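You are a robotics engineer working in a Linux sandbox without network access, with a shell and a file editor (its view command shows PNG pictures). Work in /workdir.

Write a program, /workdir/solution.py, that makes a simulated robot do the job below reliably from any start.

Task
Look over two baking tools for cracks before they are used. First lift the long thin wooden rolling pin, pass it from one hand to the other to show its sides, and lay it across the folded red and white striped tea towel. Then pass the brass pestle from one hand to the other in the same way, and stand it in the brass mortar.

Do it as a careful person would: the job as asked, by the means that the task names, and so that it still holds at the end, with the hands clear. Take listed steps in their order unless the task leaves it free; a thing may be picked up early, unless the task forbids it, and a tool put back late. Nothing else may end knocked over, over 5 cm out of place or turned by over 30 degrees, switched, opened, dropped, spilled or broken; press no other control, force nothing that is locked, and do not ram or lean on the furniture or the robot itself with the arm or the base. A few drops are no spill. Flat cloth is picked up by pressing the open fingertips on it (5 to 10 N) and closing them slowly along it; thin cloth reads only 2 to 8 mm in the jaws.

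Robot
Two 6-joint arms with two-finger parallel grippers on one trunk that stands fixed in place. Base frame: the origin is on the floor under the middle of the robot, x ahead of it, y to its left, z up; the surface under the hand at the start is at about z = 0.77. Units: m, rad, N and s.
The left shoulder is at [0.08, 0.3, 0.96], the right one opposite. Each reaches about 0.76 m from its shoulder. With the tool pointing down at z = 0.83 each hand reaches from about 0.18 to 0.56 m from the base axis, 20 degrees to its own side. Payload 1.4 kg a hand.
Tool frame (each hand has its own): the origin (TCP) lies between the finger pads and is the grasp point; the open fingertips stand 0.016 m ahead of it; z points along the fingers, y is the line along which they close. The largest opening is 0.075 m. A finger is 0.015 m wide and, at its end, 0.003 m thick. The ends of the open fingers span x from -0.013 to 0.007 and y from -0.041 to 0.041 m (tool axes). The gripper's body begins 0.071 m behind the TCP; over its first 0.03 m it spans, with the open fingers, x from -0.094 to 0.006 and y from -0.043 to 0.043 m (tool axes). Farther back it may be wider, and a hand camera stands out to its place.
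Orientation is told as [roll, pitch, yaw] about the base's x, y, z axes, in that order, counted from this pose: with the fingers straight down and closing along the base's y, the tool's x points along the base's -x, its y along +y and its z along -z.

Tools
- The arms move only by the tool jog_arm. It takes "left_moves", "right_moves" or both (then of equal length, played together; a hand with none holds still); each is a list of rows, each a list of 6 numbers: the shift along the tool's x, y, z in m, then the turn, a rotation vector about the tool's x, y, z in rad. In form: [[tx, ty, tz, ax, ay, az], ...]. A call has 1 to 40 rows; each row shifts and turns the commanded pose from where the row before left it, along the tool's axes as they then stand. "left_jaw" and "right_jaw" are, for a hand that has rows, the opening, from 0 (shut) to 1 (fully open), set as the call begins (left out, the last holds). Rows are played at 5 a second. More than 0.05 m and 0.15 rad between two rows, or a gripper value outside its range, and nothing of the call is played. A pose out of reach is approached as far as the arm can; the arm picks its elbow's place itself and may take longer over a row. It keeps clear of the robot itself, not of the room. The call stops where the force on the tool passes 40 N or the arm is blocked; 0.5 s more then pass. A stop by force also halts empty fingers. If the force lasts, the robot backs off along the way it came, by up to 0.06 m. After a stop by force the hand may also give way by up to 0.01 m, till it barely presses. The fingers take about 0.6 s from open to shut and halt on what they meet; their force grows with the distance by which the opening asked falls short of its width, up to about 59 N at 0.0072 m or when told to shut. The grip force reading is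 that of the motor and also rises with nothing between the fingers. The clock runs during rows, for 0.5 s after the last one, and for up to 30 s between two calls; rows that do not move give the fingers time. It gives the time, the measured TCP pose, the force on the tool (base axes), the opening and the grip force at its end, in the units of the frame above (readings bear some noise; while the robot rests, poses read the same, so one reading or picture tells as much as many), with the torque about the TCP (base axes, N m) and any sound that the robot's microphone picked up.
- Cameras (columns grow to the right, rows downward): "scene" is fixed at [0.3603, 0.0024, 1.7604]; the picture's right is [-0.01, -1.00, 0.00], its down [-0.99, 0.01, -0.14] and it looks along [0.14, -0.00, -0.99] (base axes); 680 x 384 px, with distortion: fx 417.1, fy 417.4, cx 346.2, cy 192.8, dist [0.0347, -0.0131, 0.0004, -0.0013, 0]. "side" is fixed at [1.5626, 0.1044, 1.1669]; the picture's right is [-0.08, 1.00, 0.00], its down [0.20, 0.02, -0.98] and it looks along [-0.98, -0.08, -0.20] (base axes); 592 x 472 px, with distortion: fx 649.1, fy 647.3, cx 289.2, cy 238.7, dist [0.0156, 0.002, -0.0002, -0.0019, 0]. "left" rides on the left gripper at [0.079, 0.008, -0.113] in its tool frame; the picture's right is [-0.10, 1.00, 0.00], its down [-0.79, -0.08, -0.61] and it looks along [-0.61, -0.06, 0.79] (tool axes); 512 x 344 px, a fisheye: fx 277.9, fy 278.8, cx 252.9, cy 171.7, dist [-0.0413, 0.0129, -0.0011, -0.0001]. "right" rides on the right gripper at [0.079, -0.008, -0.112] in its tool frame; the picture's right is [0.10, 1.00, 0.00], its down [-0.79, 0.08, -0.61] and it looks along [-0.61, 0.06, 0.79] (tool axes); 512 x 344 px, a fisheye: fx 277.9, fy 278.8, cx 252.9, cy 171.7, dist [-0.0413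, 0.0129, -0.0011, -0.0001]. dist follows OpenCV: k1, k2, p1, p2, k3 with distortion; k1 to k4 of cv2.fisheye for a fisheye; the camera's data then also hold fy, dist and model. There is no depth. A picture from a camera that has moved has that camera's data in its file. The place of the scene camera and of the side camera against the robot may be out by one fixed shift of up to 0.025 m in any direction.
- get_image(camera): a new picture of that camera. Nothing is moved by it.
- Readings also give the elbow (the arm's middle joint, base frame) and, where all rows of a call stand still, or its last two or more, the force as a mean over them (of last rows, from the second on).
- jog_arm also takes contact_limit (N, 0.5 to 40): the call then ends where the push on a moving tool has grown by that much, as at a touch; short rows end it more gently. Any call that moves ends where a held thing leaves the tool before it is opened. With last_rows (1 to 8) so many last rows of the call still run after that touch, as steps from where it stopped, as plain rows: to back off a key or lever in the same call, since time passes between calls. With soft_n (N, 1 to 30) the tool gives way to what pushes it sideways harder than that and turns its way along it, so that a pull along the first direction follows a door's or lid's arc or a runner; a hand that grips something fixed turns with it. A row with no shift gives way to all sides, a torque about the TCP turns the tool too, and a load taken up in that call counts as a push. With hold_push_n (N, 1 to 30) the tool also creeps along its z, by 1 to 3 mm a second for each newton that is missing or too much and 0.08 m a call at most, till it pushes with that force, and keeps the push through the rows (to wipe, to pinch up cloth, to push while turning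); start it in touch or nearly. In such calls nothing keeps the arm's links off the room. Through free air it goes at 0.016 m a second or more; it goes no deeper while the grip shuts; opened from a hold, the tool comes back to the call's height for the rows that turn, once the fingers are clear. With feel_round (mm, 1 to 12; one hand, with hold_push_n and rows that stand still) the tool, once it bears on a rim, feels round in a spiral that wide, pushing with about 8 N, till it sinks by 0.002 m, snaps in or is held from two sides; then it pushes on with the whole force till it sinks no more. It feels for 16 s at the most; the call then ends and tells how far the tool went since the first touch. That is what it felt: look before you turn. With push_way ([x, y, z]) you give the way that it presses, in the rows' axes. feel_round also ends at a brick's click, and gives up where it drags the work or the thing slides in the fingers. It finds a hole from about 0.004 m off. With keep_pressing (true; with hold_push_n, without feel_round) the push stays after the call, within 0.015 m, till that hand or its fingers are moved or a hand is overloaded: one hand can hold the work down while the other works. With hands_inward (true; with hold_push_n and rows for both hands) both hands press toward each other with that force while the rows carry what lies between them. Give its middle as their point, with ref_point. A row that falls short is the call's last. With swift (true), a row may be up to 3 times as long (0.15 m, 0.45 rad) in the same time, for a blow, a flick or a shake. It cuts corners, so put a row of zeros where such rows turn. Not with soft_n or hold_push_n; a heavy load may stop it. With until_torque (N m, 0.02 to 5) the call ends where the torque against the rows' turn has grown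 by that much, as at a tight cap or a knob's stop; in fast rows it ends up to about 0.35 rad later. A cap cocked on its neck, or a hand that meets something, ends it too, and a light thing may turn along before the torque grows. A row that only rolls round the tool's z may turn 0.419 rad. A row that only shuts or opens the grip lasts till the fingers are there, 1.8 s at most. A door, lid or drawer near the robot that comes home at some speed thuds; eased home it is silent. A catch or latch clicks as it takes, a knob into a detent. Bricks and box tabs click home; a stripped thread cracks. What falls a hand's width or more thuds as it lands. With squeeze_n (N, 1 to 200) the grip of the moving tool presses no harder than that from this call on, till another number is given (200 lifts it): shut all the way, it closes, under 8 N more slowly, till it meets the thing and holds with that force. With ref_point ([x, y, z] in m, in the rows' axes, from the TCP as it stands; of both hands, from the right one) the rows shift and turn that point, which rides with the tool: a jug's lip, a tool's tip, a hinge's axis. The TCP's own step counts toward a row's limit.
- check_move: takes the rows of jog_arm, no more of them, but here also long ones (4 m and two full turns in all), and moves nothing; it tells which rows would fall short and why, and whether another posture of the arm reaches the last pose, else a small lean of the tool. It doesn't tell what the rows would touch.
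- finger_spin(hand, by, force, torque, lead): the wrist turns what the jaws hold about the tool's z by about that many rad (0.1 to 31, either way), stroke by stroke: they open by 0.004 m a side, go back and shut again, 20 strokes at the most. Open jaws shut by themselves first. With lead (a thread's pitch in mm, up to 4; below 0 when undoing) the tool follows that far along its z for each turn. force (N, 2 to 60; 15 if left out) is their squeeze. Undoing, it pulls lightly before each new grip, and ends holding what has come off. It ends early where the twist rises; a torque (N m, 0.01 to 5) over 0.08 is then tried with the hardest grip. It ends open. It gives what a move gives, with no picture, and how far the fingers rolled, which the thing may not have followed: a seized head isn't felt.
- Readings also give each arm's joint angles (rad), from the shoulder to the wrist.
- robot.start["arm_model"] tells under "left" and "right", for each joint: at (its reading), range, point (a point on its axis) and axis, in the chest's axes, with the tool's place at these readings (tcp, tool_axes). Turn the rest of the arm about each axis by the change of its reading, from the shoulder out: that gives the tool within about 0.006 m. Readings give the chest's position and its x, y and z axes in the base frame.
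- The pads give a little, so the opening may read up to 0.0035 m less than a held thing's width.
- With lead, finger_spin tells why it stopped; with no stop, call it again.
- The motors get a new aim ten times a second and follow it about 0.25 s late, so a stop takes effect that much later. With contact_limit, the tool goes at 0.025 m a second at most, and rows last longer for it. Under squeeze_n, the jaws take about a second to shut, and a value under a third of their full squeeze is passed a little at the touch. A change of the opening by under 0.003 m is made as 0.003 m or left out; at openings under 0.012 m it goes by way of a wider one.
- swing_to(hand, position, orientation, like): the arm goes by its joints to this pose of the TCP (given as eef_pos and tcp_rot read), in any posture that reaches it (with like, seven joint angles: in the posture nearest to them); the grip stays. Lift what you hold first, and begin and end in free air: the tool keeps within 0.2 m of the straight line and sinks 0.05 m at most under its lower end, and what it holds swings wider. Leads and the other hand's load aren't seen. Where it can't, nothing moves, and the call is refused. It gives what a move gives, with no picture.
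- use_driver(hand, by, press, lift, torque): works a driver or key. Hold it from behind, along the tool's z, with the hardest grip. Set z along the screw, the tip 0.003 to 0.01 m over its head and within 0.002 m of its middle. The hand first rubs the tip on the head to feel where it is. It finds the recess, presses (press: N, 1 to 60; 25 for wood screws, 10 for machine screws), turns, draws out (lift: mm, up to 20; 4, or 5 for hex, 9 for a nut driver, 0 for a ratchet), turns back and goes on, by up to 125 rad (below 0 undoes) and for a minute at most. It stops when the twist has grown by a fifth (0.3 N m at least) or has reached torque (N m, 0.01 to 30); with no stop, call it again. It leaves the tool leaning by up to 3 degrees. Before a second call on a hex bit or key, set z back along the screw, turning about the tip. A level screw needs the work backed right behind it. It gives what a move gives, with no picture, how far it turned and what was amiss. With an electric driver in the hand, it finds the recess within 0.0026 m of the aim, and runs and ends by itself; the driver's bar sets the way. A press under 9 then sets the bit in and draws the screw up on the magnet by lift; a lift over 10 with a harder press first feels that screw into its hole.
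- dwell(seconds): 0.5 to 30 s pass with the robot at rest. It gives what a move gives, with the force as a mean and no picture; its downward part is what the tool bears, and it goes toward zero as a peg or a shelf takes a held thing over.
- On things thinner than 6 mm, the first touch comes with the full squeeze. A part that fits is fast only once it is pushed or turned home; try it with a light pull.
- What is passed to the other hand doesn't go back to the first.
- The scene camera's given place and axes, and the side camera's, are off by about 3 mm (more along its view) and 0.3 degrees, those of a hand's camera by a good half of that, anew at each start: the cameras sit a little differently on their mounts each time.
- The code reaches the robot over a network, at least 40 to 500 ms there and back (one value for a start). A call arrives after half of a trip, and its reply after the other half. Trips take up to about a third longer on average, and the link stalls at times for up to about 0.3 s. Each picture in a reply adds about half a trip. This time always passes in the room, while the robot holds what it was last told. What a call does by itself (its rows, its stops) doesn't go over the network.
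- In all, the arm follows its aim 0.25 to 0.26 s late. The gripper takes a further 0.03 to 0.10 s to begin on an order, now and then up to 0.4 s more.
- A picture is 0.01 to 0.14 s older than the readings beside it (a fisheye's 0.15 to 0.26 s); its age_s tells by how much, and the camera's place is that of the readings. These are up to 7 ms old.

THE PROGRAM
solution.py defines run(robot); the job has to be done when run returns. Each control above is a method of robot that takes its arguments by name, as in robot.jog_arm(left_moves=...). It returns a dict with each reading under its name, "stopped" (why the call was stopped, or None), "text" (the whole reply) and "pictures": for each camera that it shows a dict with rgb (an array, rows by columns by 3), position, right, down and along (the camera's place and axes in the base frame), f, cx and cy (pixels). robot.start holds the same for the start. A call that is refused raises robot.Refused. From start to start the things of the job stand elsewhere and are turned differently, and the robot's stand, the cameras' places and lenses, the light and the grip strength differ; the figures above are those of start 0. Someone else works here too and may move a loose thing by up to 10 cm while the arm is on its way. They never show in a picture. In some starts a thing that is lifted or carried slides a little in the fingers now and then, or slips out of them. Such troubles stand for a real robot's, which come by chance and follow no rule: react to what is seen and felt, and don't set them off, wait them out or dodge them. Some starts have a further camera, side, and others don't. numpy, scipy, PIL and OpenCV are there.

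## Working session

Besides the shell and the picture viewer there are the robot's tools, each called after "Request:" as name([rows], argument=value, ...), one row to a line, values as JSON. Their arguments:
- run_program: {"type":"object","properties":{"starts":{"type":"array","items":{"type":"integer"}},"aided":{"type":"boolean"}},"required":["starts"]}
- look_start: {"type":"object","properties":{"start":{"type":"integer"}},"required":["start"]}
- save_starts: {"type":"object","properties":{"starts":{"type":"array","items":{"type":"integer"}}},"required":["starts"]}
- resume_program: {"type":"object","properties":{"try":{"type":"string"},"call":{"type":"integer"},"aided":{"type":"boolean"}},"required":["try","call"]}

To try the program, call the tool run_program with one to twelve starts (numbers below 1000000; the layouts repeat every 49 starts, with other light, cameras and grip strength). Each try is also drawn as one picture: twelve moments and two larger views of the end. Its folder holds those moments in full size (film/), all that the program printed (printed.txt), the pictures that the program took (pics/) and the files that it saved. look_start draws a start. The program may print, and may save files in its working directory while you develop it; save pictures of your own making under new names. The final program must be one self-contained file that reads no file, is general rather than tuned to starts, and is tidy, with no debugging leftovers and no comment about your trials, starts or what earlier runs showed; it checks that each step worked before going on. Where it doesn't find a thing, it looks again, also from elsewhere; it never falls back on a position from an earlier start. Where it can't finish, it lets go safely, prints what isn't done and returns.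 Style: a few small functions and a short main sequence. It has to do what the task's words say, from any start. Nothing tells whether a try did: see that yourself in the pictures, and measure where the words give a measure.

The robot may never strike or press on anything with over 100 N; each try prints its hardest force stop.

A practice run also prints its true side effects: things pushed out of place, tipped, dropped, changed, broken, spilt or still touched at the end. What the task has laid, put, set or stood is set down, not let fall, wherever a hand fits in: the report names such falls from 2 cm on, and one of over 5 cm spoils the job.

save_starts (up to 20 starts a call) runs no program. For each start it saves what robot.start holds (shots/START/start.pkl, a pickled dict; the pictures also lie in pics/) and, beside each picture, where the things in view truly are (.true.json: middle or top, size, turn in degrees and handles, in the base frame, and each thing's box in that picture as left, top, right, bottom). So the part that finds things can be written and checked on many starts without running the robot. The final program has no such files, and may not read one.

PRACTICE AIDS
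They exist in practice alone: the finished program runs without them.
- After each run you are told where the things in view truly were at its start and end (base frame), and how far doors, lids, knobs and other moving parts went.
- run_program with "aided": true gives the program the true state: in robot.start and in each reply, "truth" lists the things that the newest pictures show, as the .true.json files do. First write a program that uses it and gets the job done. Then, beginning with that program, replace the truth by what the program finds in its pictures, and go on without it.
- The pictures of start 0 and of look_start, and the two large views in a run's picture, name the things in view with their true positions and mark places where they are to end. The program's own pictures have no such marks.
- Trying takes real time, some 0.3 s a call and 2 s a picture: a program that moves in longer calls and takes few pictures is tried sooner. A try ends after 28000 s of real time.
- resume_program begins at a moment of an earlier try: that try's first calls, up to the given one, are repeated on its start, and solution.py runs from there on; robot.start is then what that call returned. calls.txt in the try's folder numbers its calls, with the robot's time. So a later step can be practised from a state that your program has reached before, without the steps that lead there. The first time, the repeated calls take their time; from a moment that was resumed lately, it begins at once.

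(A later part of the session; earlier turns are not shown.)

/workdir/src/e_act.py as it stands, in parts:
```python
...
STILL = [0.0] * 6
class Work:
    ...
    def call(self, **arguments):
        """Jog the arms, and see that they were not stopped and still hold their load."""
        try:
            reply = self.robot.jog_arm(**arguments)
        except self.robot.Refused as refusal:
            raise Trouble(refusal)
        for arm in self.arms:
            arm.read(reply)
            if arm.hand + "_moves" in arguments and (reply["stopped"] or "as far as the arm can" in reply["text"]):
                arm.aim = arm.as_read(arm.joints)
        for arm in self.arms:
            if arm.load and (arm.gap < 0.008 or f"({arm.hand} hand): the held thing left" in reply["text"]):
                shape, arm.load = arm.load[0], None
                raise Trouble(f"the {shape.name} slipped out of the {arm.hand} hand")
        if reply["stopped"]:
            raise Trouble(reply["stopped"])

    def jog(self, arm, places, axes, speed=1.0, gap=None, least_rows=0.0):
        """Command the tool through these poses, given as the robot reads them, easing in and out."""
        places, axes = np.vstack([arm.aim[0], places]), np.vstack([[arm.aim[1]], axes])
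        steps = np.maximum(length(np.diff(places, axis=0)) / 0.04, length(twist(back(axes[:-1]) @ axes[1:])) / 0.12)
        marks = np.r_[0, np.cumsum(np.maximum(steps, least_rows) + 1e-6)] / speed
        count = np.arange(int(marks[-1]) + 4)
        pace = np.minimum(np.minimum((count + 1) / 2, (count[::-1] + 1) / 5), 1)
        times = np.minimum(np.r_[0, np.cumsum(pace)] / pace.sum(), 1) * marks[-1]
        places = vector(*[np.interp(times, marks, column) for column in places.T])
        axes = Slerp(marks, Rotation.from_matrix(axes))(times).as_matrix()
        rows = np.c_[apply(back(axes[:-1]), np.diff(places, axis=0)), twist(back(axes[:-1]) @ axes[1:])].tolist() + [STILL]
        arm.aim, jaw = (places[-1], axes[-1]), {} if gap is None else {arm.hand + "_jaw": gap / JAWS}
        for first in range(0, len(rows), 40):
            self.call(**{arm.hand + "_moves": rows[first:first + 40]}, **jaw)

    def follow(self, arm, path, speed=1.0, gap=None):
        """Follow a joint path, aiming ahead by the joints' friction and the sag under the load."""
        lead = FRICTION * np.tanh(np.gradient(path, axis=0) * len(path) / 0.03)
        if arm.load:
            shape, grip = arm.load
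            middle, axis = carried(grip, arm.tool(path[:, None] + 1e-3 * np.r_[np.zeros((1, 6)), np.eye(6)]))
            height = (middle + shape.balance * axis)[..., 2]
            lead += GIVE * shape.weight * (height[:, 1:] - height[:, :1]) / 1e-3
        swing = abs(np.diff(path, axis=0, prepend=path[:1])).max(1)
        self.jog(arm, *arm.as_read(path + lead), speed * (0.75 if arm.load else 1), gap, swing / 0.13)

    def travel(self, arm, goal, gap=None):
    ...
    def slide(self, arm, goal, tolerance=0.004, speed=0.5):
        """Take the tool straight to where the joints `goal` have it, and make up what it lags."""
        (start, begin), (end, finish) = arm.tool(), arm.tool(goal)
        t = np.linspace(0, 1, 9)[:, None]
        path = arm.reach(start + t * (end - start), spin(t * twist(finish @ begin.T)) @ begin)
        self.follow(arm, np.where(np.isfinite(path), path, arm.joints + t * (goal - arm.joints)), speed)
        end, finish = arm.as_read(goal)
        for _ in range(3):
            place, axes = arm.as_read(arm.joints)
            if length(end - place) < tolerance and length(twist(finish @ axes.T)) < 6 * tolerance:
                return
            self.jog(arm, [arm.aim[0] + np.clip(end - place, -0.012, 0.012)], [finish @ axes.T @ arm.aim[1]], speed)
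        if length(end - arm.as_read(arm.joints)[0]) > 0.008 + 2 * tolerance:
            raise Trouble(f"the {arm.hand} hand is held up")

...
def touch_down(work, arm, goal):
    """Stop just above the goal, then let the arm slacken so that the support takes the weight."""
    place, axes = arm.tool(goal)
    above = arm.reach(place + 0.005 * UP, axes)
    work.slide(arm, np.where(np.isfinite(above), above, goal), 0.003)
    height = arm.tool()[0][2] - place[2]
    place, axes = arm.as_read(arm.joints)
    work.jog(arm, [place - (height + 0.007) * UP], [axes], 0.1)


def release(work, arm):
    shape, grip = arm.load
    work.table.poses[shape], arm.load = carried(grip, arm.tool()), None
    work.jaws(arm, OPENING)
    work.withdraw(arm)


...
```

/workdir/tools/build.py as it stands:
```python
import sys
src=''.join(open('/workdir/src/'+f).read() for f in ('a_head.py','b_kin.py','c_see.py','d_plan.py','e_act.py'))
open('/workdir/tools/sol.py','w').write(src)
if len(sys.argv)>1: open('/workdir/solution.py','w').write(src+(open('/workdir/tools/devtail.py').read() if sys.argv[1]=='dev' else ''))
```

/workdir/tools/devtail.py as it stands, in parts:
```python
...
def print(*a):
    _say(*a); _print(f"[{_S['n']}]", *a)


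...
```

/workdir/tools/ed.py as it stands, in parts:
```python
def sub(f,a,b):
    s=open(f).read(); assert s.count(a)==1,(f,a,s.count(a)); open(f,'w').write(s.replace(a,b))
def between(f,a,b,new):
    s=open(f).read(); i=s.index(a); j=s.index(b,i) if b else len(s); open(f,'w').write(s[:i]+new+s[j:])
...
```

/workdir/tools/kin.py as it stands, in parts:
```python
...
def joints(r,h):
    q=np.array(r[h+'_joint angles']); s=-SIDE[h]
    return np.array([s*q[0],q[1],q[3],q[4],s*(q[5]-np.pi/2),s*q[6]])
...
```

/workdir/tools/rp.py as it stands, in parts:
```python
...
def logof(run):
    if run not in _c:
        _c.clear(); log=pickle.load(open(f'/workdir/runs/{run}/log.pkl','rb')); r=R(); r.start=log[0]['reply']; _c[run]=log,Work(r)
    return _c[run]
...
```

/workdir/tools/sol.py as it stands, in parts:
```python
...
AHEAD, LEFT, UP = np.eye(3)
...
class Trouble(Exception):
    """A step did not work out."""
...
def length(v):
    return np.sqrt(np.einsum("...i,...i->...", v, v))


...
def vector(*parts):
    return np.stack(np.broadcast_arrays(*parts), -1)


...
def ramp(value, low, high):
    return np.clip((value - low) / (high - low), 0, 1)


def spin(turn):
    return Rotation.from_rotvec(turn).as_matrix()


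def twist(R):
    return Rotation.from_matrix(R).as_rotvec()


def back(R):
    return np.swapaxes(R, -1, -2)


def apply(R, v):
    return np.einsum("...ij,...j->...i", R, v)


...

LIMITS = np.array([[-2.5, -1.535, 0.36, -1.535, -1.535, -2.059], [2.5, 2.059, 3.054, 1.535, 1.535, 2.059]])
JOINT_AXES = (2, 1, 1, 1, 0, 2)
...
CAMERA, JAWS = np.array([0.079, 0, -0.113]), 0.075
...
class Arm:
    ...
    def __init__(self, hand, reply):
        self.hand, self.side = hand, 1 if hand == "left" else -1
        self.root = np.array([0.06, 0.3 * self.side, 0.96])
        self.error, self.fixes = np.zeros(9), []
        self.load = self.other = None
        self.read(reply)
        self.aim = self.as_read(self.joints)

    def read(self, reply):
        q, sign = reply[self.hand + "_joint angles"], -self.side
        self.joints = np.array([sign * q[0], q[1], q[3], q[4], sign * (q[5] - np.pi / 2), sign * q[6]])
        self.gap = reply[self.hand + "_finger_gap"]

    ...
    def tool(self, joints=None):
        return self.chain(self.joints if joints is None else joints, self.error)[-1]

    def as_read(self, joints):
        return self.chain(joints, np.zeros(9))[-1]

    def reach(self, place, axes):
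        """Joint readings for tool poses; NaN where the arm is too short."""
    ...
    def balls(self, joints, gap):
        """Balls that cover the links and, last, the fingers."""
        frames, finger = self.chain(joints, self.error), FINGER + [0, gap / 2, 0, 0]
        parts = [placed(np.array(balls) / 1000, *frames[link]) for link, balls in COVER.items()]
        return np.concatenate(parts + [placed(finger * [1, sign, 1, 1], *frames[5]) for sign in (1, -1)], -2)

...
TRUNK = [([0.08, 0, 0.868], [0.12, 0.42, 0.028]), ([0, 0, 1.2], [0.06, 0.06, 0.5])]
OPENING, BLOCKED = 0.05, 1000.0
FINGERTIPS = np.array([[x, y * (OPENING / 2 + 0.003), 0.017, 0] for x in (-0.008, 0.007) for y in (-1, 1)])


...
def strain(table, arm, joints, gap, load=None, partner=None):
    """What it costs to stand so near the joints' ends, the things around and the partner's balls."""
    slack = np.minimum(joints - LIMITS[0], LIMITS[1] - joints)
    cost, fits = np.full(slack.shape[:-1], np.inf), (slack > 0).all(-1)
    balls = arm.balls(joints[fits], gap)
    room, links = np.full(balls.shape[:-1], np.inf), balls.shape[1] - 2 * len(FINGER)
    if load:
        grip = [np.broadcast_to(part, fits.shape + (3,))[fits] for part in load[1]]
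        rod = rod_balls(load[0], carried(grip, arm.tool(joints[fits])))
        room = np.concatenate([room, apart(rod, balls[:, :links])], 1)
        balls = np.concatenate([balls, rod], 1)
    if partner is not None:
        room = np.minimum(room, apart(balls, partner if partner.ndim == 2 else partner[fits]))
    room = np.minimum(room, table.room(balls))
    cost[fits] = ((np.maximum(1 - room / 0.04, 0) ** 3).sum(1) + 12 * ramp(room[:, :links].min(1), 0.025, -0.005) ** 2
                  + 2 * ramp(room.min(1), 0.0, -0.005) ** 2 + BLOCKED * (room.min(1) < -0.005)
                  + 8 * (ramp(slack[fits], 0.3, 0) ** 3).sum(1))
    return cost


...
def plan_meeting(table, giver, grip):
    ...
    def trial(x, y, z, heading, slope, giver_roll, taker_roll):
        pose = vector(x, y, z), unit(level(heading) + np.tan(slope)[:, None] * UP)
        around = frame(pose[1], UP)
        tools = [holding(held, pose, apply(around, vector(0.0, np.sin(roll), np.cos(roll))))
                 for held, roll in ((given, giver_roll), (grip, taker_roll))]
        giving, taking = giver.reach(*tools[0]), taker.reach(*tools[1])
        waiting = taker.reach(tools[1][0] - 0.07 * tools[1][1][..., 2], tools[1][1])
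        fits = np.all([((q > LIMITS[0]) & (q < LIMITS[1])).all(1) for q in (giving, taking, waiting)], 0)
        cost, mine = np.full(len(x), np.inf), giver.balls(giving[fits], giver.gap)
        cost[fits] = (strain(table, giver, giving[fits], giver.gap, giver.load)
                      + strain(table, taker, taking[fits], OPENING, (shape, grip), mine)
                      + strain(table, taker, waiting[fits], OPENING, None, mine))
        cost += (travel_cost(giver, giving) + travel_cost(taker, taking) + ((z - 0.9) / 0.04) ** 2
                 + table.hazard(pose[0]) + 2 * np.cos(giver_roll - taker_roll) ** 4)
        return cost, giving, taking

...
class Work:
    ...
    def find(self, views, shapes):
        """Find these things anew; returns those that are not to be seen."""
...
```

```bash
cd /workdir && cat > /tmp/h.py <<'E'
import sys,glob,os; sys.path.insert(0,'/workdir/tools')
from rp import *
np.set_printoptions(precision=1, suppress=True, linewidth=220)
data=[]
for run in sorted(os.listdir('runs')):
    if run[:3]<'011' or not os.path.exists(f'runs/{run}/log.pkl'): continue
    log,w=logof(run); s=log[0]['reply']
    for i,a in enumerate(w.arms):
        a.read(s); a.error=np.zeros(9); p0,R0=a.as_read(a.joints)
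        rows=[]
        for e in log[1:]:
            if e['kind']!='jog': continue
            r=e['reply']
            if a.hand+'_moves' in e['args']:
                if r['stopped'] or 'as far' in r['text']: break
                a.read(r)
                if not e['load'][i]: rows.append((a.joints.copy(),*e['aim'][i]))
        data.append((run,a,p0,R0,np.array(s[a.hand+'_eef_pos']),[np.array(x) for x in zip(*rows)]))
import pickle; pickle.dump(data,open('/tmp/h.pkl','wb'))
Rn=np.diag([-1.,1,-1])
for run,a,p0,R0,pr,(q,P,R) in data:
    def res(x):
        # true start command = (p0+x[:3], spin(x[3:])@R0)
        S=spin(x[3:]); return (a.reach(p0+x[:3]+(P-p0)@S.T,S@R)-q)/[0.004,0.012,0.02,0.012,0.005,0.005]
    x=least_squares(lambda x:np.nan_to_num(res(x)).ravel(),np.zeros(6),x_scale=0.01).x
    print(run,a.hand[0],len(q),'model-read',(p0-pr)*1000,'cmd0',(p0+x[:3])*1000,'rot',twist(spin(x[3:])@R0@Rn.T)*1000,'read rot',twist(R0@Rn.T)*1000,'pos',p0*1000)
E
python /tmp/h.py
```

```text
011_start21 l 20 model-read [0.  0.1 0.4] cmd0 [396.5 300.9 885.3] rot [-4.5 -1.3  2.6] read rot [-6.8 -3.6 -0. ] pos [397.4 300.8 885.8]
011_start21 r 19 model-read [-0.1 -0.2  0. ] cmd0 [ 397.5 -300.9  883.5] rot [-11.6   5.1   8. ] read rot [-7.2 -2.6  8. ] pos [ 397.9 -300.4  884.4]
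011_start34 l 27 model-read [ 0.2 -0.  -0.2] cmd0 [391.7 305.1 890. ] rot [21.9  7.9 19.9] read rot [ 0.2 -1.6 -2. ] pos [397.3 301.3 885.2]
011_start34 r 15 model-read [-0.3  0.3 -0.1] cmd0 [ 395.5 -308.1  892.3] rot [-10.8   0.3 -16.3] read rot [-5.2 14.4  0. ] pos [ 393.5 -302.   884.5]
011_start4 l 21 model-read [0.4 0.1 0.2] cmd0 [397.3 301.6 884.2] rot [-5.4  1.4 -0.6] read rot [-4.8 -5.6 -0. ] pos [398.4 301.1 885.5]
011_start4 r 22 model-read [ 0.6 -0.2 -0.1] cmd0 [ 396.7 -300.4  884.5] rot [-10.    6.    9.7] read rot [-5.2 -0.6  8. ] pos [ 397.3 -300.1  884.3]
011_start6 l 6 model-read [ 0.2 -0.4  0.3] cmd0 [398.8 302.8 894.7] rot [15.3 -6.  -6.1] read rot [  7.2 -12.6  -7. ] pos [400.2 300.7 894.5]
011_start6 r 57 model-read [0.2 0.2 0.4] cmd0 [ 403.9 -303.1  889.6] rot [-11.  -13.4   5.9] read rot [ -7.2 -14.6   9.9] pos [ 401.4 -299.7  890.2]
011_start7 l 23 model-read [-0.   0.2 -0.1] cmd0 [396.7 299.9 886.7] rot [  9.5   0.6 -10.5] read rot [  9.2  -3.6 -10. ] pos [397.6 300.1 886.3]
011_start7 r 17 model-read [ 0.2 -0.5  0.2] cmd0 [ 393.4 -301.4  884.3] rot [ 3.1 16.7 -0.5] read rot [ 4.9 12.4 -0. ] pos [ 394.2 -301.1  884.9]
012_start15 l 40 model-read [ 0.3  0.  -0. ] cmd0 [398.1 299.6 884.3] rot [ 6.5 -3.  -7.9] read rot [ 2.2 -8.6 -8. ] pos [399.1 298.8 885.4]
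012_start15 r 22 model-read [0.4 0.1 0.3] cmd0 [ 396.3 -303.8  883.7] rot [-10.3   2.9  -2.5] read rot [-7.2 -2.6 -2. ] pos [ 397.4 -303.   884.9]
012_start19 l 21 model-read [-0.2  0.3 -0.4] cmd0 [397.8 303.1 884.5] rot [ 9.7  0.5 -1.7] read rot [ 9.2 -5.6 -2. ] pos [397.9 302.8 885.7]
012_start19 r 18 model-read [ 0.2 -0.  -0.3] cmd0 [ 397.  -301.1  883.6] rot [-8.5  3.9 10.3] read rot [-7.2 -0.6 10. ] pos [ 397.3 -299.7  884.3]
012_start25 l 21 model-read [-0.   0.1 -0.3] cmd0 [397.2 298.8 885.3] rot [ 2.9 -1.7 -7.2] read rot [ 0.2 -1.6 -8. ] pos [397.3 298.5 885.2]
012_start25 r 18 model-read [-0.3 -0.4 -0.5] cmd0 [ 398.9 -299.4  883.6] rot [-5.8 -4.7  9.2] read rot [-7.2 -9.6  8. ] pos [ 399.5 -300.4  884.1]
012_start27 l 24 model-read [-0.3  0.1 -0.3] cmd0 [396.1 300.6 885.5] rot [ 8.1  4.3 -7.5] read rot [ 5.2  2.4 -8. ] pos [396.3 300.1 885.4]
012_start27 r 16 model-read [-0.2  0.2 -0.4] cmd0 [ 392.7 -303.6  883.4] rot [-9.9 20.1  1.2] read rot [-7.1 14.4  2.1] pos [ 393.4 -302.4  884. ]
012_start34 l 32 model-read [ 0.2 -0.  -0.2] cmd0 [397.  302.2 884.8] rot [ 0.8  0.7 -0.6] read rot [ 0.2 -1.6 -2. ] pos [397.3 301.3 885.2]
012_start34 r 18 model-read [-0.3  0.3 -0.1] cmd0 [ 392.  -302.1  883.8] rot [-4.9 20.3 -1.1] read rot [-5.2 14.4  0. ] pos [ 393.5 -302.   884.5]
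012_start6 l 30 model-read [ 0.2 -0.4  0.3] cmd0 [399.4 302.7 893.7] rot [12.8 -6.1 -5.6] read rot [  7.2 -12.6  -7. ] pos [400.2 300.7 894.5]
012_start6 r 13 model-read [0.2 0.2 0.4] cmd0 [ 400.9 -300.3  888.8] rot [-7.8 -7.1  9.8] read rot [ -7.2 -14.6   9.9] pos [ 401.4 -299.7  890.2]
```

```bash
cd /workdir && cat > /tmp/h2.py <<'E'
import sys,glob,os; sys.path.insert(0,'/workdir/tools')
from rp import *
np.set_printoptions(precision=1, suppress=True, linewidth=220)
for run in sorted(os.listdir('runs')):
    if run[:3]<'010' or not os.path.exists(f'runs/{run}/log.pkl'): continue
    log,w=logof(run); J=[e for e in log[1:] if e['kind']=='jog']
    for k,e in enumerate(J):
        r=e['reply']
        if r['stopped'] or 'as far' in r['text']:
            print(run,e['n'],[a for a in e['args'] if 'moves' in a],r['stopped'] or r['text'][r['text'].find('as far')-80:][:260].replace('\n',' '))
            for i,a in enumerate(w.arms):
                if a.hand+'_moves' in e['args']: continue
                a.error=np.zeros(9); a.read(r); p1,R1=a.as_read(a.joints); p0,R0=e['aim'][i]
                rows=[]
                for f in J[k+1:]:
                    if f['reply']['stopped'] or 'as far' in f['reply']['text']: break
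                    if a.hand+'_moves' in f['args'] and not f['load'][i]:
                        a.read(f['reply']); rows.append((a.joints.copy(),*f['aim'][i]))
                if len(rows)<5: continue
                q,P,R=[np.array(x) for x in zip(*rows)]
                def res(x):
                    S=spin(x[3:]); return (a.reach(p0+x[:3]+(P-p0)@S.T,S@R)-q)/[0.004,0.012,0.02,0.012,0.005,0.005]
                x=least_squares(lambda x:np.nan_to_num(res(x)).ravel(),np.zeros(6),x_scale=0.01).x
                print('    other',a.hand,len(q),'fit',x*1000,'if reset',np.r_[p1-p0,twist(R1@R0.T)]*1000)
E
python /tmp/h2.py | cut -c1-330
```

```text
010_start21 227 ['right_moves'] stopped in row 6 (right hand): the force on the tool passed its limit at 40 N (the readings are from after the stop); the commanded pose is now the measured one
    other left 12 fit [ 1.3  2.6 -0.7  5.5  9.1  5. ] if reset [ 1.3  1.8 -0.   4.7  2.7  4.1]
010_start4 53 ['right_moves'] stopped in row 6 (right hand): the force on the tool passed its limit at 40 N (the readings are from after the stop); the commanded pose is now the measured one
    other left 9 fit [ 1.9 -0.4 -0.7  5.2  5.7  1.6] if reset [ 1.4 -0.5 -0.7  5.1  3.8  0.2]
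010_start4 121 ['right_moves'] stopped in row 6 (right hand): the force on the tool passed its limit at 40 N (the readings are from after the stop); the commanded pose is now the measured one
    other left 12 fit [ 4.4  1.9 -0.2 15.7  6.7  8.3] if reset [ 4.   1.1 -0.4 13.   4.4  7.5]
010_start4 211 ['right_moves'] stopped in row 6 (right hand): the force on the tool passed its limit at 40 N (the readings are from after the stop); the commanded pose is now the measured one
    other left 9 fit [ 7.7  2.3  1.5 19.4  6.2  8.3] if reset [ 7.1  1.8  1.3 16.5  3.7  8. ]
010_start4 275 ['right_moves'] stopped in row 6 (right hand): the force on the tool passed its limit at 40 N (the readings are from after the stop); the commanded pose is now the measured one
011_start34 67 ['right_moves'] stopped in row 1 (right hand): the force on the tool passed its limit at 40 N (the readings are from after the stop); the commanded pose is now the measured one
    other left 6 fit [ 13.1  35.  -48.5 150.2  53.8 101.5] if reset [ 12.7  36.6 -51.3 165.7  49.8 103.4]
011_start34 81 ['left_moves'] stopped in row 10 (left hand): the force on the tool passed its limit at 40 N (the readings are from after the stop); the commanded pose is now the measured one
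    other right 12 fit [  0.8   4.1   4.8 -11.8  18.5 -14.2] if reset [  1.6   4.    3.8  -6.   18.3 -10. ]
011_start6 14 ['left_moves'] stopped in row 12 (left hand): the held thing left the tool; the commanded pose is now the measured one
    other right 55 fit [ 2.1 -2.8 -0.1 -3.9  0.9 -4.2] if reset [ 2.4 -1.8 -0.3 -3.7  4.4 -2.2]
012_start6 86 ['right_moves'] stopped in row 5 (right hand): the arm was blocked; the commanded pose is now the measured one
012_start6 88 ['right_moves'] stopped in row 23 (right hand): the arm was blocked; the commanded pose is now the measured one
```

```bash
cd /workdir && cp -r src src_012 && PYTHONPATH=tools python - <<'E'
from ed import *
sub(B,"LIMITS = np.array([[-2.5, -1.535, 0.36,","# The elbow is kept well short of straight, where the arm loses control of it.\nLIMITS = np.array([[-2.5, -1.535, 0.52,")
sub(B,"        self.aim = self.as_read(self.joints)\n","        self.aim = self.joints\n")
sub(D,"8 * (ramp(slack[fits], 0.3, 0) ** 3).sum(1))","8 * (ramp(slack[fits], MARGINS, 0) ** 3).sum(1))")
sub(D,"OPENING, BLOCKED = 0.05, 1000.0\n","OPENING, BLOCKED = 0.05, 1000.0\nMARGINS = np.array([0.3, 0.3, 0.12, 0.3, 0.3, 0.3])\n")
sub(D,"giver.balls(giving[fits], giver.gap)","giver.balls(giving[fits], OPENING)")
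sub(E,"""            if arm.hand + "_moves" in arguments and (reply["stopped"] or "as far as the arm can" in reply["text"]):
                arm.aim = arm.as_read(arm.joints)
""","""            if reply["stopped"] or (arm.hand + "_moves" in arguments and "as far as the arm can" in reply["text"]):
                arm.aim = arm.joints
""")
between(E,"    def jog(self, arm,","        for first in range(0, len(rows), 40):",'''    def jog(self, arm, path, speed=1.0, gap=None):
        """Command the arm along a joint path, easing in and out."""
        def rows_along(joints):
            places, axes = arm.as_read(joints)
            return np.c_[apply(back(axes[:-1]), np.diff(places, axis=0)), twist(back(axes[:-1]) @ axes[1:])]

        path = np.vstack([arm.aim, np.clip(path, *LIMITS)])
        rows = rows_along(path)
        steps = np.max([length(rows[:, :3]) / 0.04, length(rows[:, 3:]) / 0.12, abs(np.diff(path, axis=0)).max(1) / 0.13], 0)
        marks = np.r_[0, np.cumsum(steps + 1e-6)] / speed
        count = np.arange(int(marks[-1]) + 4)
        pace = np.minimum(np.minimum((count + 1) / 2, (count[::-1] + 1) / 5), 1)
        times = np.r_[0, np.cumsum(pace)] / pace.sum() * marks[-1]
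        rows = rows_along(vector(*[np.interp(times, marks, column) for column in path.T])).tolist() + [STILL]
        arm.aim, jaw = path[-1], {} if gap is None else {arm.hand + "_jaw": gap / JAWS}
''')
sub(E,"""        swing = abs(np.diff(path, axis=0, prepend=path[:1])).max(1)
        self.jog(arm, *arm.as_read(path + lead), speed * (0.75 if arm.load else 1), gap, swing / 0.13)
""","""        self.jog(arm, path + lead, speed * (0.75 if arm.load else 1), gap)
""")
between(E,"        end, finish = arm.as_read(goal)\n","            raise Trouble(f\"the {arm.hand} hand is held up\")",'''        for _ in range(3):
            lag = length(end - arm.tool()[0])
            if lag < tolerance and length(twist(finish @ arm.tool()[1].T)) < 6 * tolerance:
                return
            self.jog(arm, arm.aim + (goal - arm.joints) * 0.015 / max(lag, 0.015), speed)
        if length(end - arm.tool()[0]) > 0.008 + 2 * tolerance:
''')
between(E,"    above = arm.reach(place + 0.005 * UP, axes)\n","def release(",'''    rise = arm.reach(place + 0.005 * UP, axes) - goal
    work.slide(arm, goal + rise, 0.003)
    work.jog(arm, goal - 1.4 * rise, 0.1)


''')
E
sed -n 1,75p src/e_act.py | tail -50; grep -n "def touch_down" -A 12 src/e_act.py; cat tools/ed.py; cat tools/t_plan.py
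```

```text
            reply = self.robot.jog_arm(**arguments)
        except self.robot.Refused as refusal:
            raise Trouble(refusal)
        for arm in self.arms:
            arm.read(reply)
            if reply["stopped"] or (arm.hand + "_moves" in arguments and "as far as the arm can" in reply["text"]):
                arm.aim = arm.joints
        for arm in self.arms:
            if arm.load and (arm.gap < 0.008 or f"({arm.hand} hand): the held thing left" in reply["text"]):
                shape, arm.load = arm.load[0], None
                raise Trouble(f"the {shape.name} slipped out of the {arm.hand} hand")
        if reply["stopped"]:
            raise Trouble(reply["stopped"])

    def jog(self, arm, path, speed=1.0, gap=None):
        """Command the arm along a joint path, easing in and out."""
        def rows_along(joints):
            places, axes = arm.as_read(joints)
            return np.c_[apply(back(axes[:-1]), np.diff(places, axis=0)), twist(back(axes[:-1]) @ axes[1:])]

        path = np.vstack([arm.aim, np.clip(path, *LIMITS)])
        rows = rows_along(path)
        steps = np.max([length(rows[:, :3]) / 0.04, length(rows[:, 3:]) / 0.12, abs(np.diff(path, axis=0)).max(1) / 0.13], 0)
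        marks = np.r_[0, np.cumsum(steps + 1e-6)] / speed
        count = np.arange(int(marks[-1]) + 4)
        pace = np.minimum(np.minimum((count + 1) / 2, (count[::-1] + 1) / 5), 1)
        times = np.r_[0, np.cumsum(pace)] / pace.sum() * marks[-1]
        rows = rows_along(vector(*[np.interp(times, marks, column) for column in path.T])).tolist() + [STILL]
        arm.aim, jaw = path[-1], {} if gap is None else {arm.hand + "_jaw": gap / JAWS}
        for first in range(0, len(rows), 40):
            self.call(**{arm.hand + "_moves": rows[first:first + 40]}, **jaw)

    def follow(self, arm, path, speed=1.0, gap=None):
        """Follow a joint path, aiming ahead by the joints' friction and the sag under the load."""
        lead = FRICTION * np.tanh(np.gradient(path, axis=0) * len(path) / 0.03)
        if arm.load:
            shape, grip = arm.load
            middle, axis = carried(grip, arm.tool(path[:, None] + 1e-3 * np.r_[np.zeros((1, 6)), np.eye(6)]))
            height = (middle + shape.balance * axis)[..., 2]
            lead += GIVE * shape.weight * (height[:, 1:] - height[:, :1]) / 1e-3
        self.jog(arm, path + lead, speed * (0.75 if arm.load else 1), gap)

    def travel(self, arm, goal, gap=None):
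        if abs(goal - arm.joints).max() > 0.03 or gap:
            self.follow(arm, plan_route(self.table, arm, goal), gap=gap)

    def park(self, arm):
        self.travel(arm, PARKED * [arm.side, 1, 1, 1, arm.side, arm.side], JAWS)

    def slide(self, arm, goal, tolerance=0.004, speed=0.5):
242:def touch_down(work, arm, goal):
243-    """Stop just above the goal, then let the arm slacken so that the support takes the weight."""
244-    place, axes = arm.tool(goal)
245-    rise = arm.reach(place + 0.005 * UP, axes) - goal
246-    work.slide(arm, goal + rise, 0.003)
247-    work.jog(arm, goal - 1.4 * rise, 0.1)
248-
249-
250-def release(work, arm):
251-    shape, grip = arm.load
252-    work.table.poses[shape], arm.load = carried(grip, arm.tool()), None
253-    work.jaws(arm, OPENING)
254-    work.withdraw(arm)
def sub(f,a,b):
    s=open(f).read(); assert s.count(a)==1,(f,a,s.count(a)); open(f,'w').write(s.replace(a,b))
def between(f,a,b,new):
    s=open(f).read(); i=s.index(a); j=s.index(b,i) if b else len(s); open(f,'w').write(s[:i]+new+s[j:])
A,B,C,D,E=['/workdir/src/'+f for f in('a_head.py','b_kin.py','c_see.py','d_plan.py','e_act.py')]
import sys,time,pickle; sys.path.insert(0,'tools')
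from lib import load
from sol import *
np.set_printoptions(precision=2,suppress=True,linewidth=200)
SH={s.name:s for s in (PIN,PESTLE,MORTAR,TOWEL)}
def setup(s):
    d=pickle.load(open(f'shots/{s}/table.pkl','rb')); st=load(s)
    T=Table(); T.poses={SH[k]:v for k,v in d['poses'].items()}; T.clutter=d['true']; T.edge=d['edge']
    L,R=Arm('left',st),Arm('right',st); L.other,R.other=R,L
    for a,e in zip((L,R),d['err']): a.joints=PARKED*[a.side,1,1,1,a.side,a.side]; a.error=e
    return T,L,R
def desc(g):
    m,a=g; st=-(m@a); return f"st{st*1000:.0f} ln{np.degrees(np.arcsin(abs(a[2])*np.sign(-a[0]*a[2]))):.0f} w{-np.sign(a[0]):.0f}"
def room(T,a,q,gap,load=None,partner=None):
    b=a.balls(q,gap); r=T.room(b)
    return r[:-2*len(FINGER)].min()*1000, np.minimum(q-LIMITS[0],LIMITS[1]-q).min()
if __name__=='__main__':
  for s in map(int,sys.argv[1:]):
    T,L,R=setup(s)
    for sh in (PIN,PESTLE):
        t0=time.time()
        for a in (L,R): a.joints=PARKED*[a.side,1,1,1,a.side,a.side]; a.load=None; a.gap=.075
        take={a:plan_take(T,a,sh,*LIFTING_GRIPS[sh]) for a in (L,R)}; pose=T.poses.pop(sh)
        goal={a:plan_goal(T,a,sh) for a in (L,R)}
        g=min((L,R),key=lambda a:take[a][0]+goal[a.other][0]); k=g.other
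        o=f"{s:2d} {sh.name[:3]} take {take[L][0]:.0f}/{take[R][0]:.0f} goal {goal[L][0]:.0f}/{goal[R][0]:.0f} {g.hand[0]}"
        try:
            g.joints=take[g][1]; grip=in_hand(pose,g.tool()); g.gap=.02
            if sh is PIN and grip[0]@grip[1]<0: grip=grip[0],-grip[1]
            g.load=sh,grip; o+=' | '+desc(grip)+' r%.0f sl%.2f'%room(T,g,g.joints,OPENING)
            g.joints=plan_way(T,g,g.joints,g.gap,g.load,0.11)
            c,q,grip2=goal[k]; o+=' | '+desc(grip2)+' r%.0f sl%.2f'%room(T,k,q,OPENING)
            gv,tk=plan_meeting(T,g,grip2); p,ax=carried(grip,g.tool(gv))
            o+=f" | meet {p} {ax} gap{apart(g.balls(gv,.02),k.balls(tk,OPENING)).min()*1000:.0f} sl{room(T,g,gv,.02)[1]:.2f},{room(T,k,tk,.02)[1]:.2f}"
            plan_route(T,g,gv); g.joints=gv; g.load=None; k.joints=tk; k.load=sh,grip2; k.gap=.02; g.gap=OPENING
            g.joints=plan_way(T,g,g.joints,g.gap,None,0.08); pk=PARKED*[g.side,1,1,1,g.side,g.side]; plan_route(T,g,pk); g.joints=pk
            sq=plan_way(T,k,q,.02,k.load,.09); plan_route(T,k,sq)
            T.poses[sh]=carried(grip2,k.tool(q)); o+=f" | put{T.poses[sh][0]-T.poses[TOWEL if sh is PIN else MORTAR][0]}{T.poses[sh][1]}"
        except Trouble as e: o+=' TROUBLE '+str(e)
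        print(o,f'{time.time()-t0:.0f}s',flush=True)
```

```bash
cd /workdir && export OMP_NUM_THREADS=1 && python tools/build.py && (python tools/t_plan.py $(seq 0 2 48) > /tmp/p0.txt 2>&1 & python tools/t_plan.py $(seq 1 2 47) > /tmp/p1.txt 2>&1; wait); cat /tmp/p0.txt /tmp/p1.txt | sort -n | grep "pes\|TROUBLE" | sed 's/| meet.*gap/gap/' | cut -c1-190
```

```text
 0 pes take 4/inf goal 2/2 l | st-20 ln43 w1 r27 sl0.11 | st35 ln-6 w1 r39 sl0.82 gap32 sl0.26,0.78 | put[-0.   -0.    0.06][0. 0. 1.] 3s
 1 pes take 6/inf goal 67/2 l | st-24 ln46 w1 r20 sl0.10 | st35 ln-5 w1 r34 sl0.55 gap37 sl0.50,0.89 | put[-0.   -0.    0.06][0. 0. 1.] 3s
 2 pes take 4/inf goal 2/2 l | st-19 ln31 w1 r38 sl0.23 | st35 ln-6 w1 r34 sl0.78 gap23 sl0.44,0.98 | put[-0.   -0.    0.06][0. 0. 1.] 3s
 3 pes take 7/inf goal 21/2 l | st-25 ln46 w1 r19 sl0.09 | st35 ln-8 w1 r27 sl0.80 gap38 sl0.41,0.72 | put[-0.   -0.    0.06][0. 0. 1.] 3s
 4 pes take 4/4 goal 2/2 r | st-19 ln29 w1 r53 sl0.66 | st35 ln-8 w1 r33 sl0.58 gap22 sl0.78,0.35 | put[0.   0.   0.06][ 0. -0.  1.] 4s
 5 pes take 4/inf goal 22/2 l | st-20 ln40 w1 r34 sl0.11 | st35 ln-7 w1 r34 sl0.60 gap30 sl0.18,0.77 | put[-0.   -0.    0.06][0. 0. 1.] 3s
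 6 pes take 5/inf goal 4/7 l | st-21 ln44 w1 r23 sl0.10 | st36 ln4 w1 r16 sl0.08 gap31 sl0.43,0.58 | put[-0.01 -0.    0.06][-0. -0.  1.] 3s
 7 pes take 3/24 goal 1/2 l | st-18 ln27 w1 r66 sl0.88 | st35 ln-5 w1 r32 sl0.42 gap20 sl1.07,0.52 | put[-0.   -0.    0.06][0. 0. 1.] 4s
 8 pes take 4/inf goal 2/2 l | st-19 ln30 w1 r43 sl0.42 | st35 ln-7 w1 r35 sl0.55 gap23 sl0.66,0.98 | put[0.   0.   0.06][0. 0. 1.] 3s
 9 pes take 5/inf goal 15/2 l | st-22 ln45 w1 r22 sl0.10 | st35 ln-8 w1 r28 sl0.56 gap34 sl0.51,0.66 | put[-0.   -0.    0.06][0. 0. 1.] 3s
10 pes take 4/inf goal 2/2 l | st-20 ln41 w1 r31 sl0.11 | st35 ln-7 w1 r42 sl0.38 gap31 sl0.23,0.68 | put[ 0.   -0.    0.06][0. 0. 1.] 3s
11 pes take 5/inf goal 11/2 l | st-21 ln44 w1 r24 sl0.11 | st35 ln-5 w1 r37 sl0.55 gap33 sl0.42,0.66 | put[0.   0.   0.06][0. 0. 1.] 3s
12 pes take 4/inf goal 2/2 l | st-19 ln30 w1 r48 sl0.42 | st35 ln-7 w1 r33 sl0.48 gap22 sl0.39,0.96 | put[ 0.   -0.    0.06][0. 0. 1.] 3s
13 pes take 4/4 goal 2/2 r | st-19 ln29 w1 r56 sl0.68 | st35 ln-9 w1 r33 sl0.58 gap22 sl0.70,0.39 | put[0.   0.   0.06][ 0. -0.  1.] 3s
14 pes take 4/4 goal 2/2 r | st-19 ln29 w1 r46 sl0.58 | st35 ln-9 w1 r33 sl0.62 gap22 sl0.80,0.35 | put[0.   0.   0.06][ 0. -0.  1.] 4s
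15 pes take 5/inf goal 7/2 l | st-22 ln45 w1 r22 sl0.10 | st35 ln-4 w1 r27 sl0.16 gap35 sl0.48,0.87 | put[0.   0.   0.06][0. 0. 1.] 2s
16 pes take 4/inf goal 24/2 l | st-20 ln41 w1 r32 sl0.11 | st35 ln-6 w1 r39 sl0.83 gap31 sl0.23,0.95 | put[-0.   -0.    0.06][0. 0. 1.] 3s
17 pes take 4/8 goal 2/2 l | st-19 ln28 w1 r58 sl0.99 | st35 ln-6 w1 r39 sl0.80 gap21 sl0.89,0.61 | put[-0.   -0.    0.06][0. 0. 1.] 5s
18 pes take 5/inf goal 2/2 l | st-22 ln44 w1 r23 sl0.10 | st35 ln-6 w1 r39 sl0.80 gap34 sl0.17,0.91 | put[0.   0.   0.06][0. 0. 1.] 3s
19 pes take 4/inf goal 2/2 l | st-20 ln38 w1 r34 sl0.11 | st35 ln-10 w1 r33 sl0.28 gap30 sl0.17,0.72 | put[ 0.   -0.    0.06][0. 0. 1.] 2s
20 pes take 7/inf goal 2/2 l | st-24 ln46 w1 r20 sl0.09 | st35 ln-6 w1 r39 sl0.79 gap37 sl0.21,0.92 | put[0.   0.   0.06][0. 0. 1.] 3s
21 pes take 3/inf goal 2/4 l | st-19 ln28 w1 r64 sl1.16 | st36 ln2 w1 r23 sl0.08 gap19 sl1.12,0.67 | put[-0.   -0.    0.06][-0. -0.  1.] 2s
22 pes take 4/inf goal 8/2 l | st-20 ln39 w1 r31 sl0.11 | st35 ln-6 w1 r38 sl0.72 gap29 sl0.13,1.03 | put[0.   0.   0.06][0. 0. 1.] 2s
23 pes take 4/inf goal 2/2 l | st-20 ln38 w1 r32 sl0.11 | st35 ln-6 w1 r39 sl0.84 gap28 sl0.19,0.66 | put[0.   0.   0.06][0. 0. 1.] 2s
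24 pes take 5/inf goal inf/2 l | st-21 ln44 w1 r24 sl0.11 | st35 ln-9 w1 r29 sl0.69 gap32 sl0.39,0.94 | put[0.   0.   0.06][0. 0. 1.] 2s
25 pes take 4/inf goal 2/2 l | st-19 ln33 w1 r39 sl0.26 | st35 ln-11 w1 r33 sl0.28 gap25 sl0.40,0.79 | put[ 0.   -0.    0.06][0. 0. 1.] 2s
26 pes take 3/inf goal 2/2 l | st-18 ln28 w1 r58 sl1.09 | st35 ln-5 w1 r35 sl0.32 gap20 sl1.02,0.75 | put[0.   0.   0.06][0. 0. 1.] 2s
27 pes take 14/inf goal 2/2 l | st-30 ln49 w1 r13 sl0.08 | st35 ln-9 w1 r29 sl0.77 gap43 sl0.41,0.94 | put[-0.   -0.    0.06][0. 0. 1.] 3s
28 pes take 5/inf goal 2/2 l | st-21 ln44 w1 r24 sl0.11 | st35 ln-5 w1 r37 sl0.49 gap33 sl0.25,0.62 | put[0.   0.   0.06][0. 0. 1.] 2s
29 pes take 7/inf goal 2/2 l | st-24 ln46 w1 r19 sl0.10 | st35 ln-7 w1 r40 sl0.71 gap37 sl0.48,0.63 | put[0.   0.   0.06][0. 0. 1.] 3s
30 pes take 5/inf goal 2/2 l | st-22 ln45 w1 r22 sl0.10 | st35 ln-6 w1 r37 sl0.73 gap35 sl0.30,0.57 | put[-0.   -0.    0.06][0. 0. 1.] 2s
31 pes take 4/inf goal 2/2 l | st-19 ln35 w1 r33 sl0.12 | st35 ln-6 w1 r38 sl0.77 gap26 sl0.36,0.95 | put[0.   0.   0.06][0. 0. 1.] 2s
32 pes take 3/inf goal 2/2 l | st-19 ln30 w1 r46 sl0.55 | st35 ln-6 w1 r40 sl0.82 gap22 sl0.46,0.73 | put[-0.   -0.    0.06][0. 0. 1.] 3s
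33 pes take 4/inf goal 20/2 l | st-19 ln38 w1 r33 sl0.11 | st35 ln-10 w1 r31 sl0.29 gap29 sl0.13,0.98 | put[ 0.   -0.    0.06][0. 0. 1.] 2s
34 pes take 14/inf goal 2/2 l | st-31 ln50 w1 r11 sl0.08 | st35 ln-8 w1 r43 sl0.30 gap45 sl0.60,0.64 | put[ 0.   -0.    0.06][0. 0. 1.] 2s
35 pes take 4/9 goal 2/2 l | st-19 ln28 w1 r63 sl1.11 | st35 ln-4 w1 r30 sl0.20 gap20 sl1.06,0.54 | put[-0.   -0.    0.06][0. 0. 1.] 2s
36 pes take 4/4 goal 2/2 r | st-19 ln29 w1 r51 sl0.68 | st35 ln-8 w1 r33 sl0.63 gap22 sl0.85,0.32 | put[0.   0.   0.06][ 0. -0.  1.] 3s
37 pes take 13/inf goal 2/2 l | st-30 ln49 w1 r12 sl0.08 | st35 ln-7 w1 r41 sl0.71 gap44 sl0.57,0.93 | put[0.   0.   0.06][0. 0. 1.] 3s
38 pes take 4/inf goal 3/2 l | st-20 ln42 w1 r29 sl0.11 | st35 ln-6 w1 r32 sl0.63 gap31 sl0.38,0.77 | put[0.   0.   0.06][0. 0. 1.] 2s
39 pes take 4/inf goal 2/2 l | st-19 ln36 w1 r35 sl0.12 | st35 ln-8 w1 r33 sl0.36 gap27 sl0.22,0.81 | put[ 0.   -0.    0.06][0. 0. 1.] 2s
40 pes take 4/inf goal 2/2 l | st-19 ln33 w1 r39 sl0.13 | st35 ln-5 w1 r34 sl0.38 gap24 sl0.12,0.92 | put[0.   0.   0.06][0. 0. 1.] 3s
41 pes take 4/inf goal 7/2 l | st-19 ln35 w1 r31 sl0.12 | st35 ln-7 w1 r39 sl0.60 gap26 sl0.23,0.93 | put[-0.   -0.    0.06][0. 0. 1.] 2s
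42 pes take 5/inf goal 12/2 l | st-22 ln45 w1 r22 sl0.10 | st35 ln-5 w1 r37 sl0.52 gap35 sl0.54,0.97 | put[0.   0.   0.06][0. 0. 1.] 2s
43 pes take 4/7 goal 2/2 l | st-19 ln28 w1 r63 sl1.05 | st35 ln-5 w1 r37 sl0.43 gap20 sl0.96,0.43 | put[0.   0.   0.06][0. 0. 1.] 2s
44 pes take 5/inf goal 2/2 l | st-21 ln44 w1 r24 sl0.10 | st35 ln-9 w1 r28 sl0.61 gap33 sl0.29,0.82 | put[-0.   -0.    0.06][0. 0. 1.] 2s
45 pes take 4/inf goal 2/2 l | st-20 ln37 w1 r32 sl0.11 | st35 ln-8 w1 r26 sl0.41 gap29 sl0.44,0.85 | put[0.   0.   0.06][0. 0. 1.] 2s
46 pes take 5/inf goal 2/2 l | st-22 ln44 w1 r23 sl0.10 | st35 ln-9 w1 r29 sl0.68 gap34 sl0.30,0.74 | put[0.   0.   0.06][0. 0. 1.] 2s
47 pes take 4/inf goal 2/2 l | st-19 ln31 w1 r39 sl0.20 | st35 ln-7 w1 r38 sl0.68 gap23 sl0.22,0.74 | put[0.   0.   0.06][0. 0. 1.] 2s
48 pes take 4/inf goal 6/2 l | st-21 ln44 w1 r24 sl0.11 | st35 ln-5 w1 r37 sl0.54 gap33 sl0.39,0.90 | put[-0.   -0.    0.06][0. 0. 1.] 2s
```

```bash
cd /workdir && python tools/build.py dev
```

```text
(no output)
```

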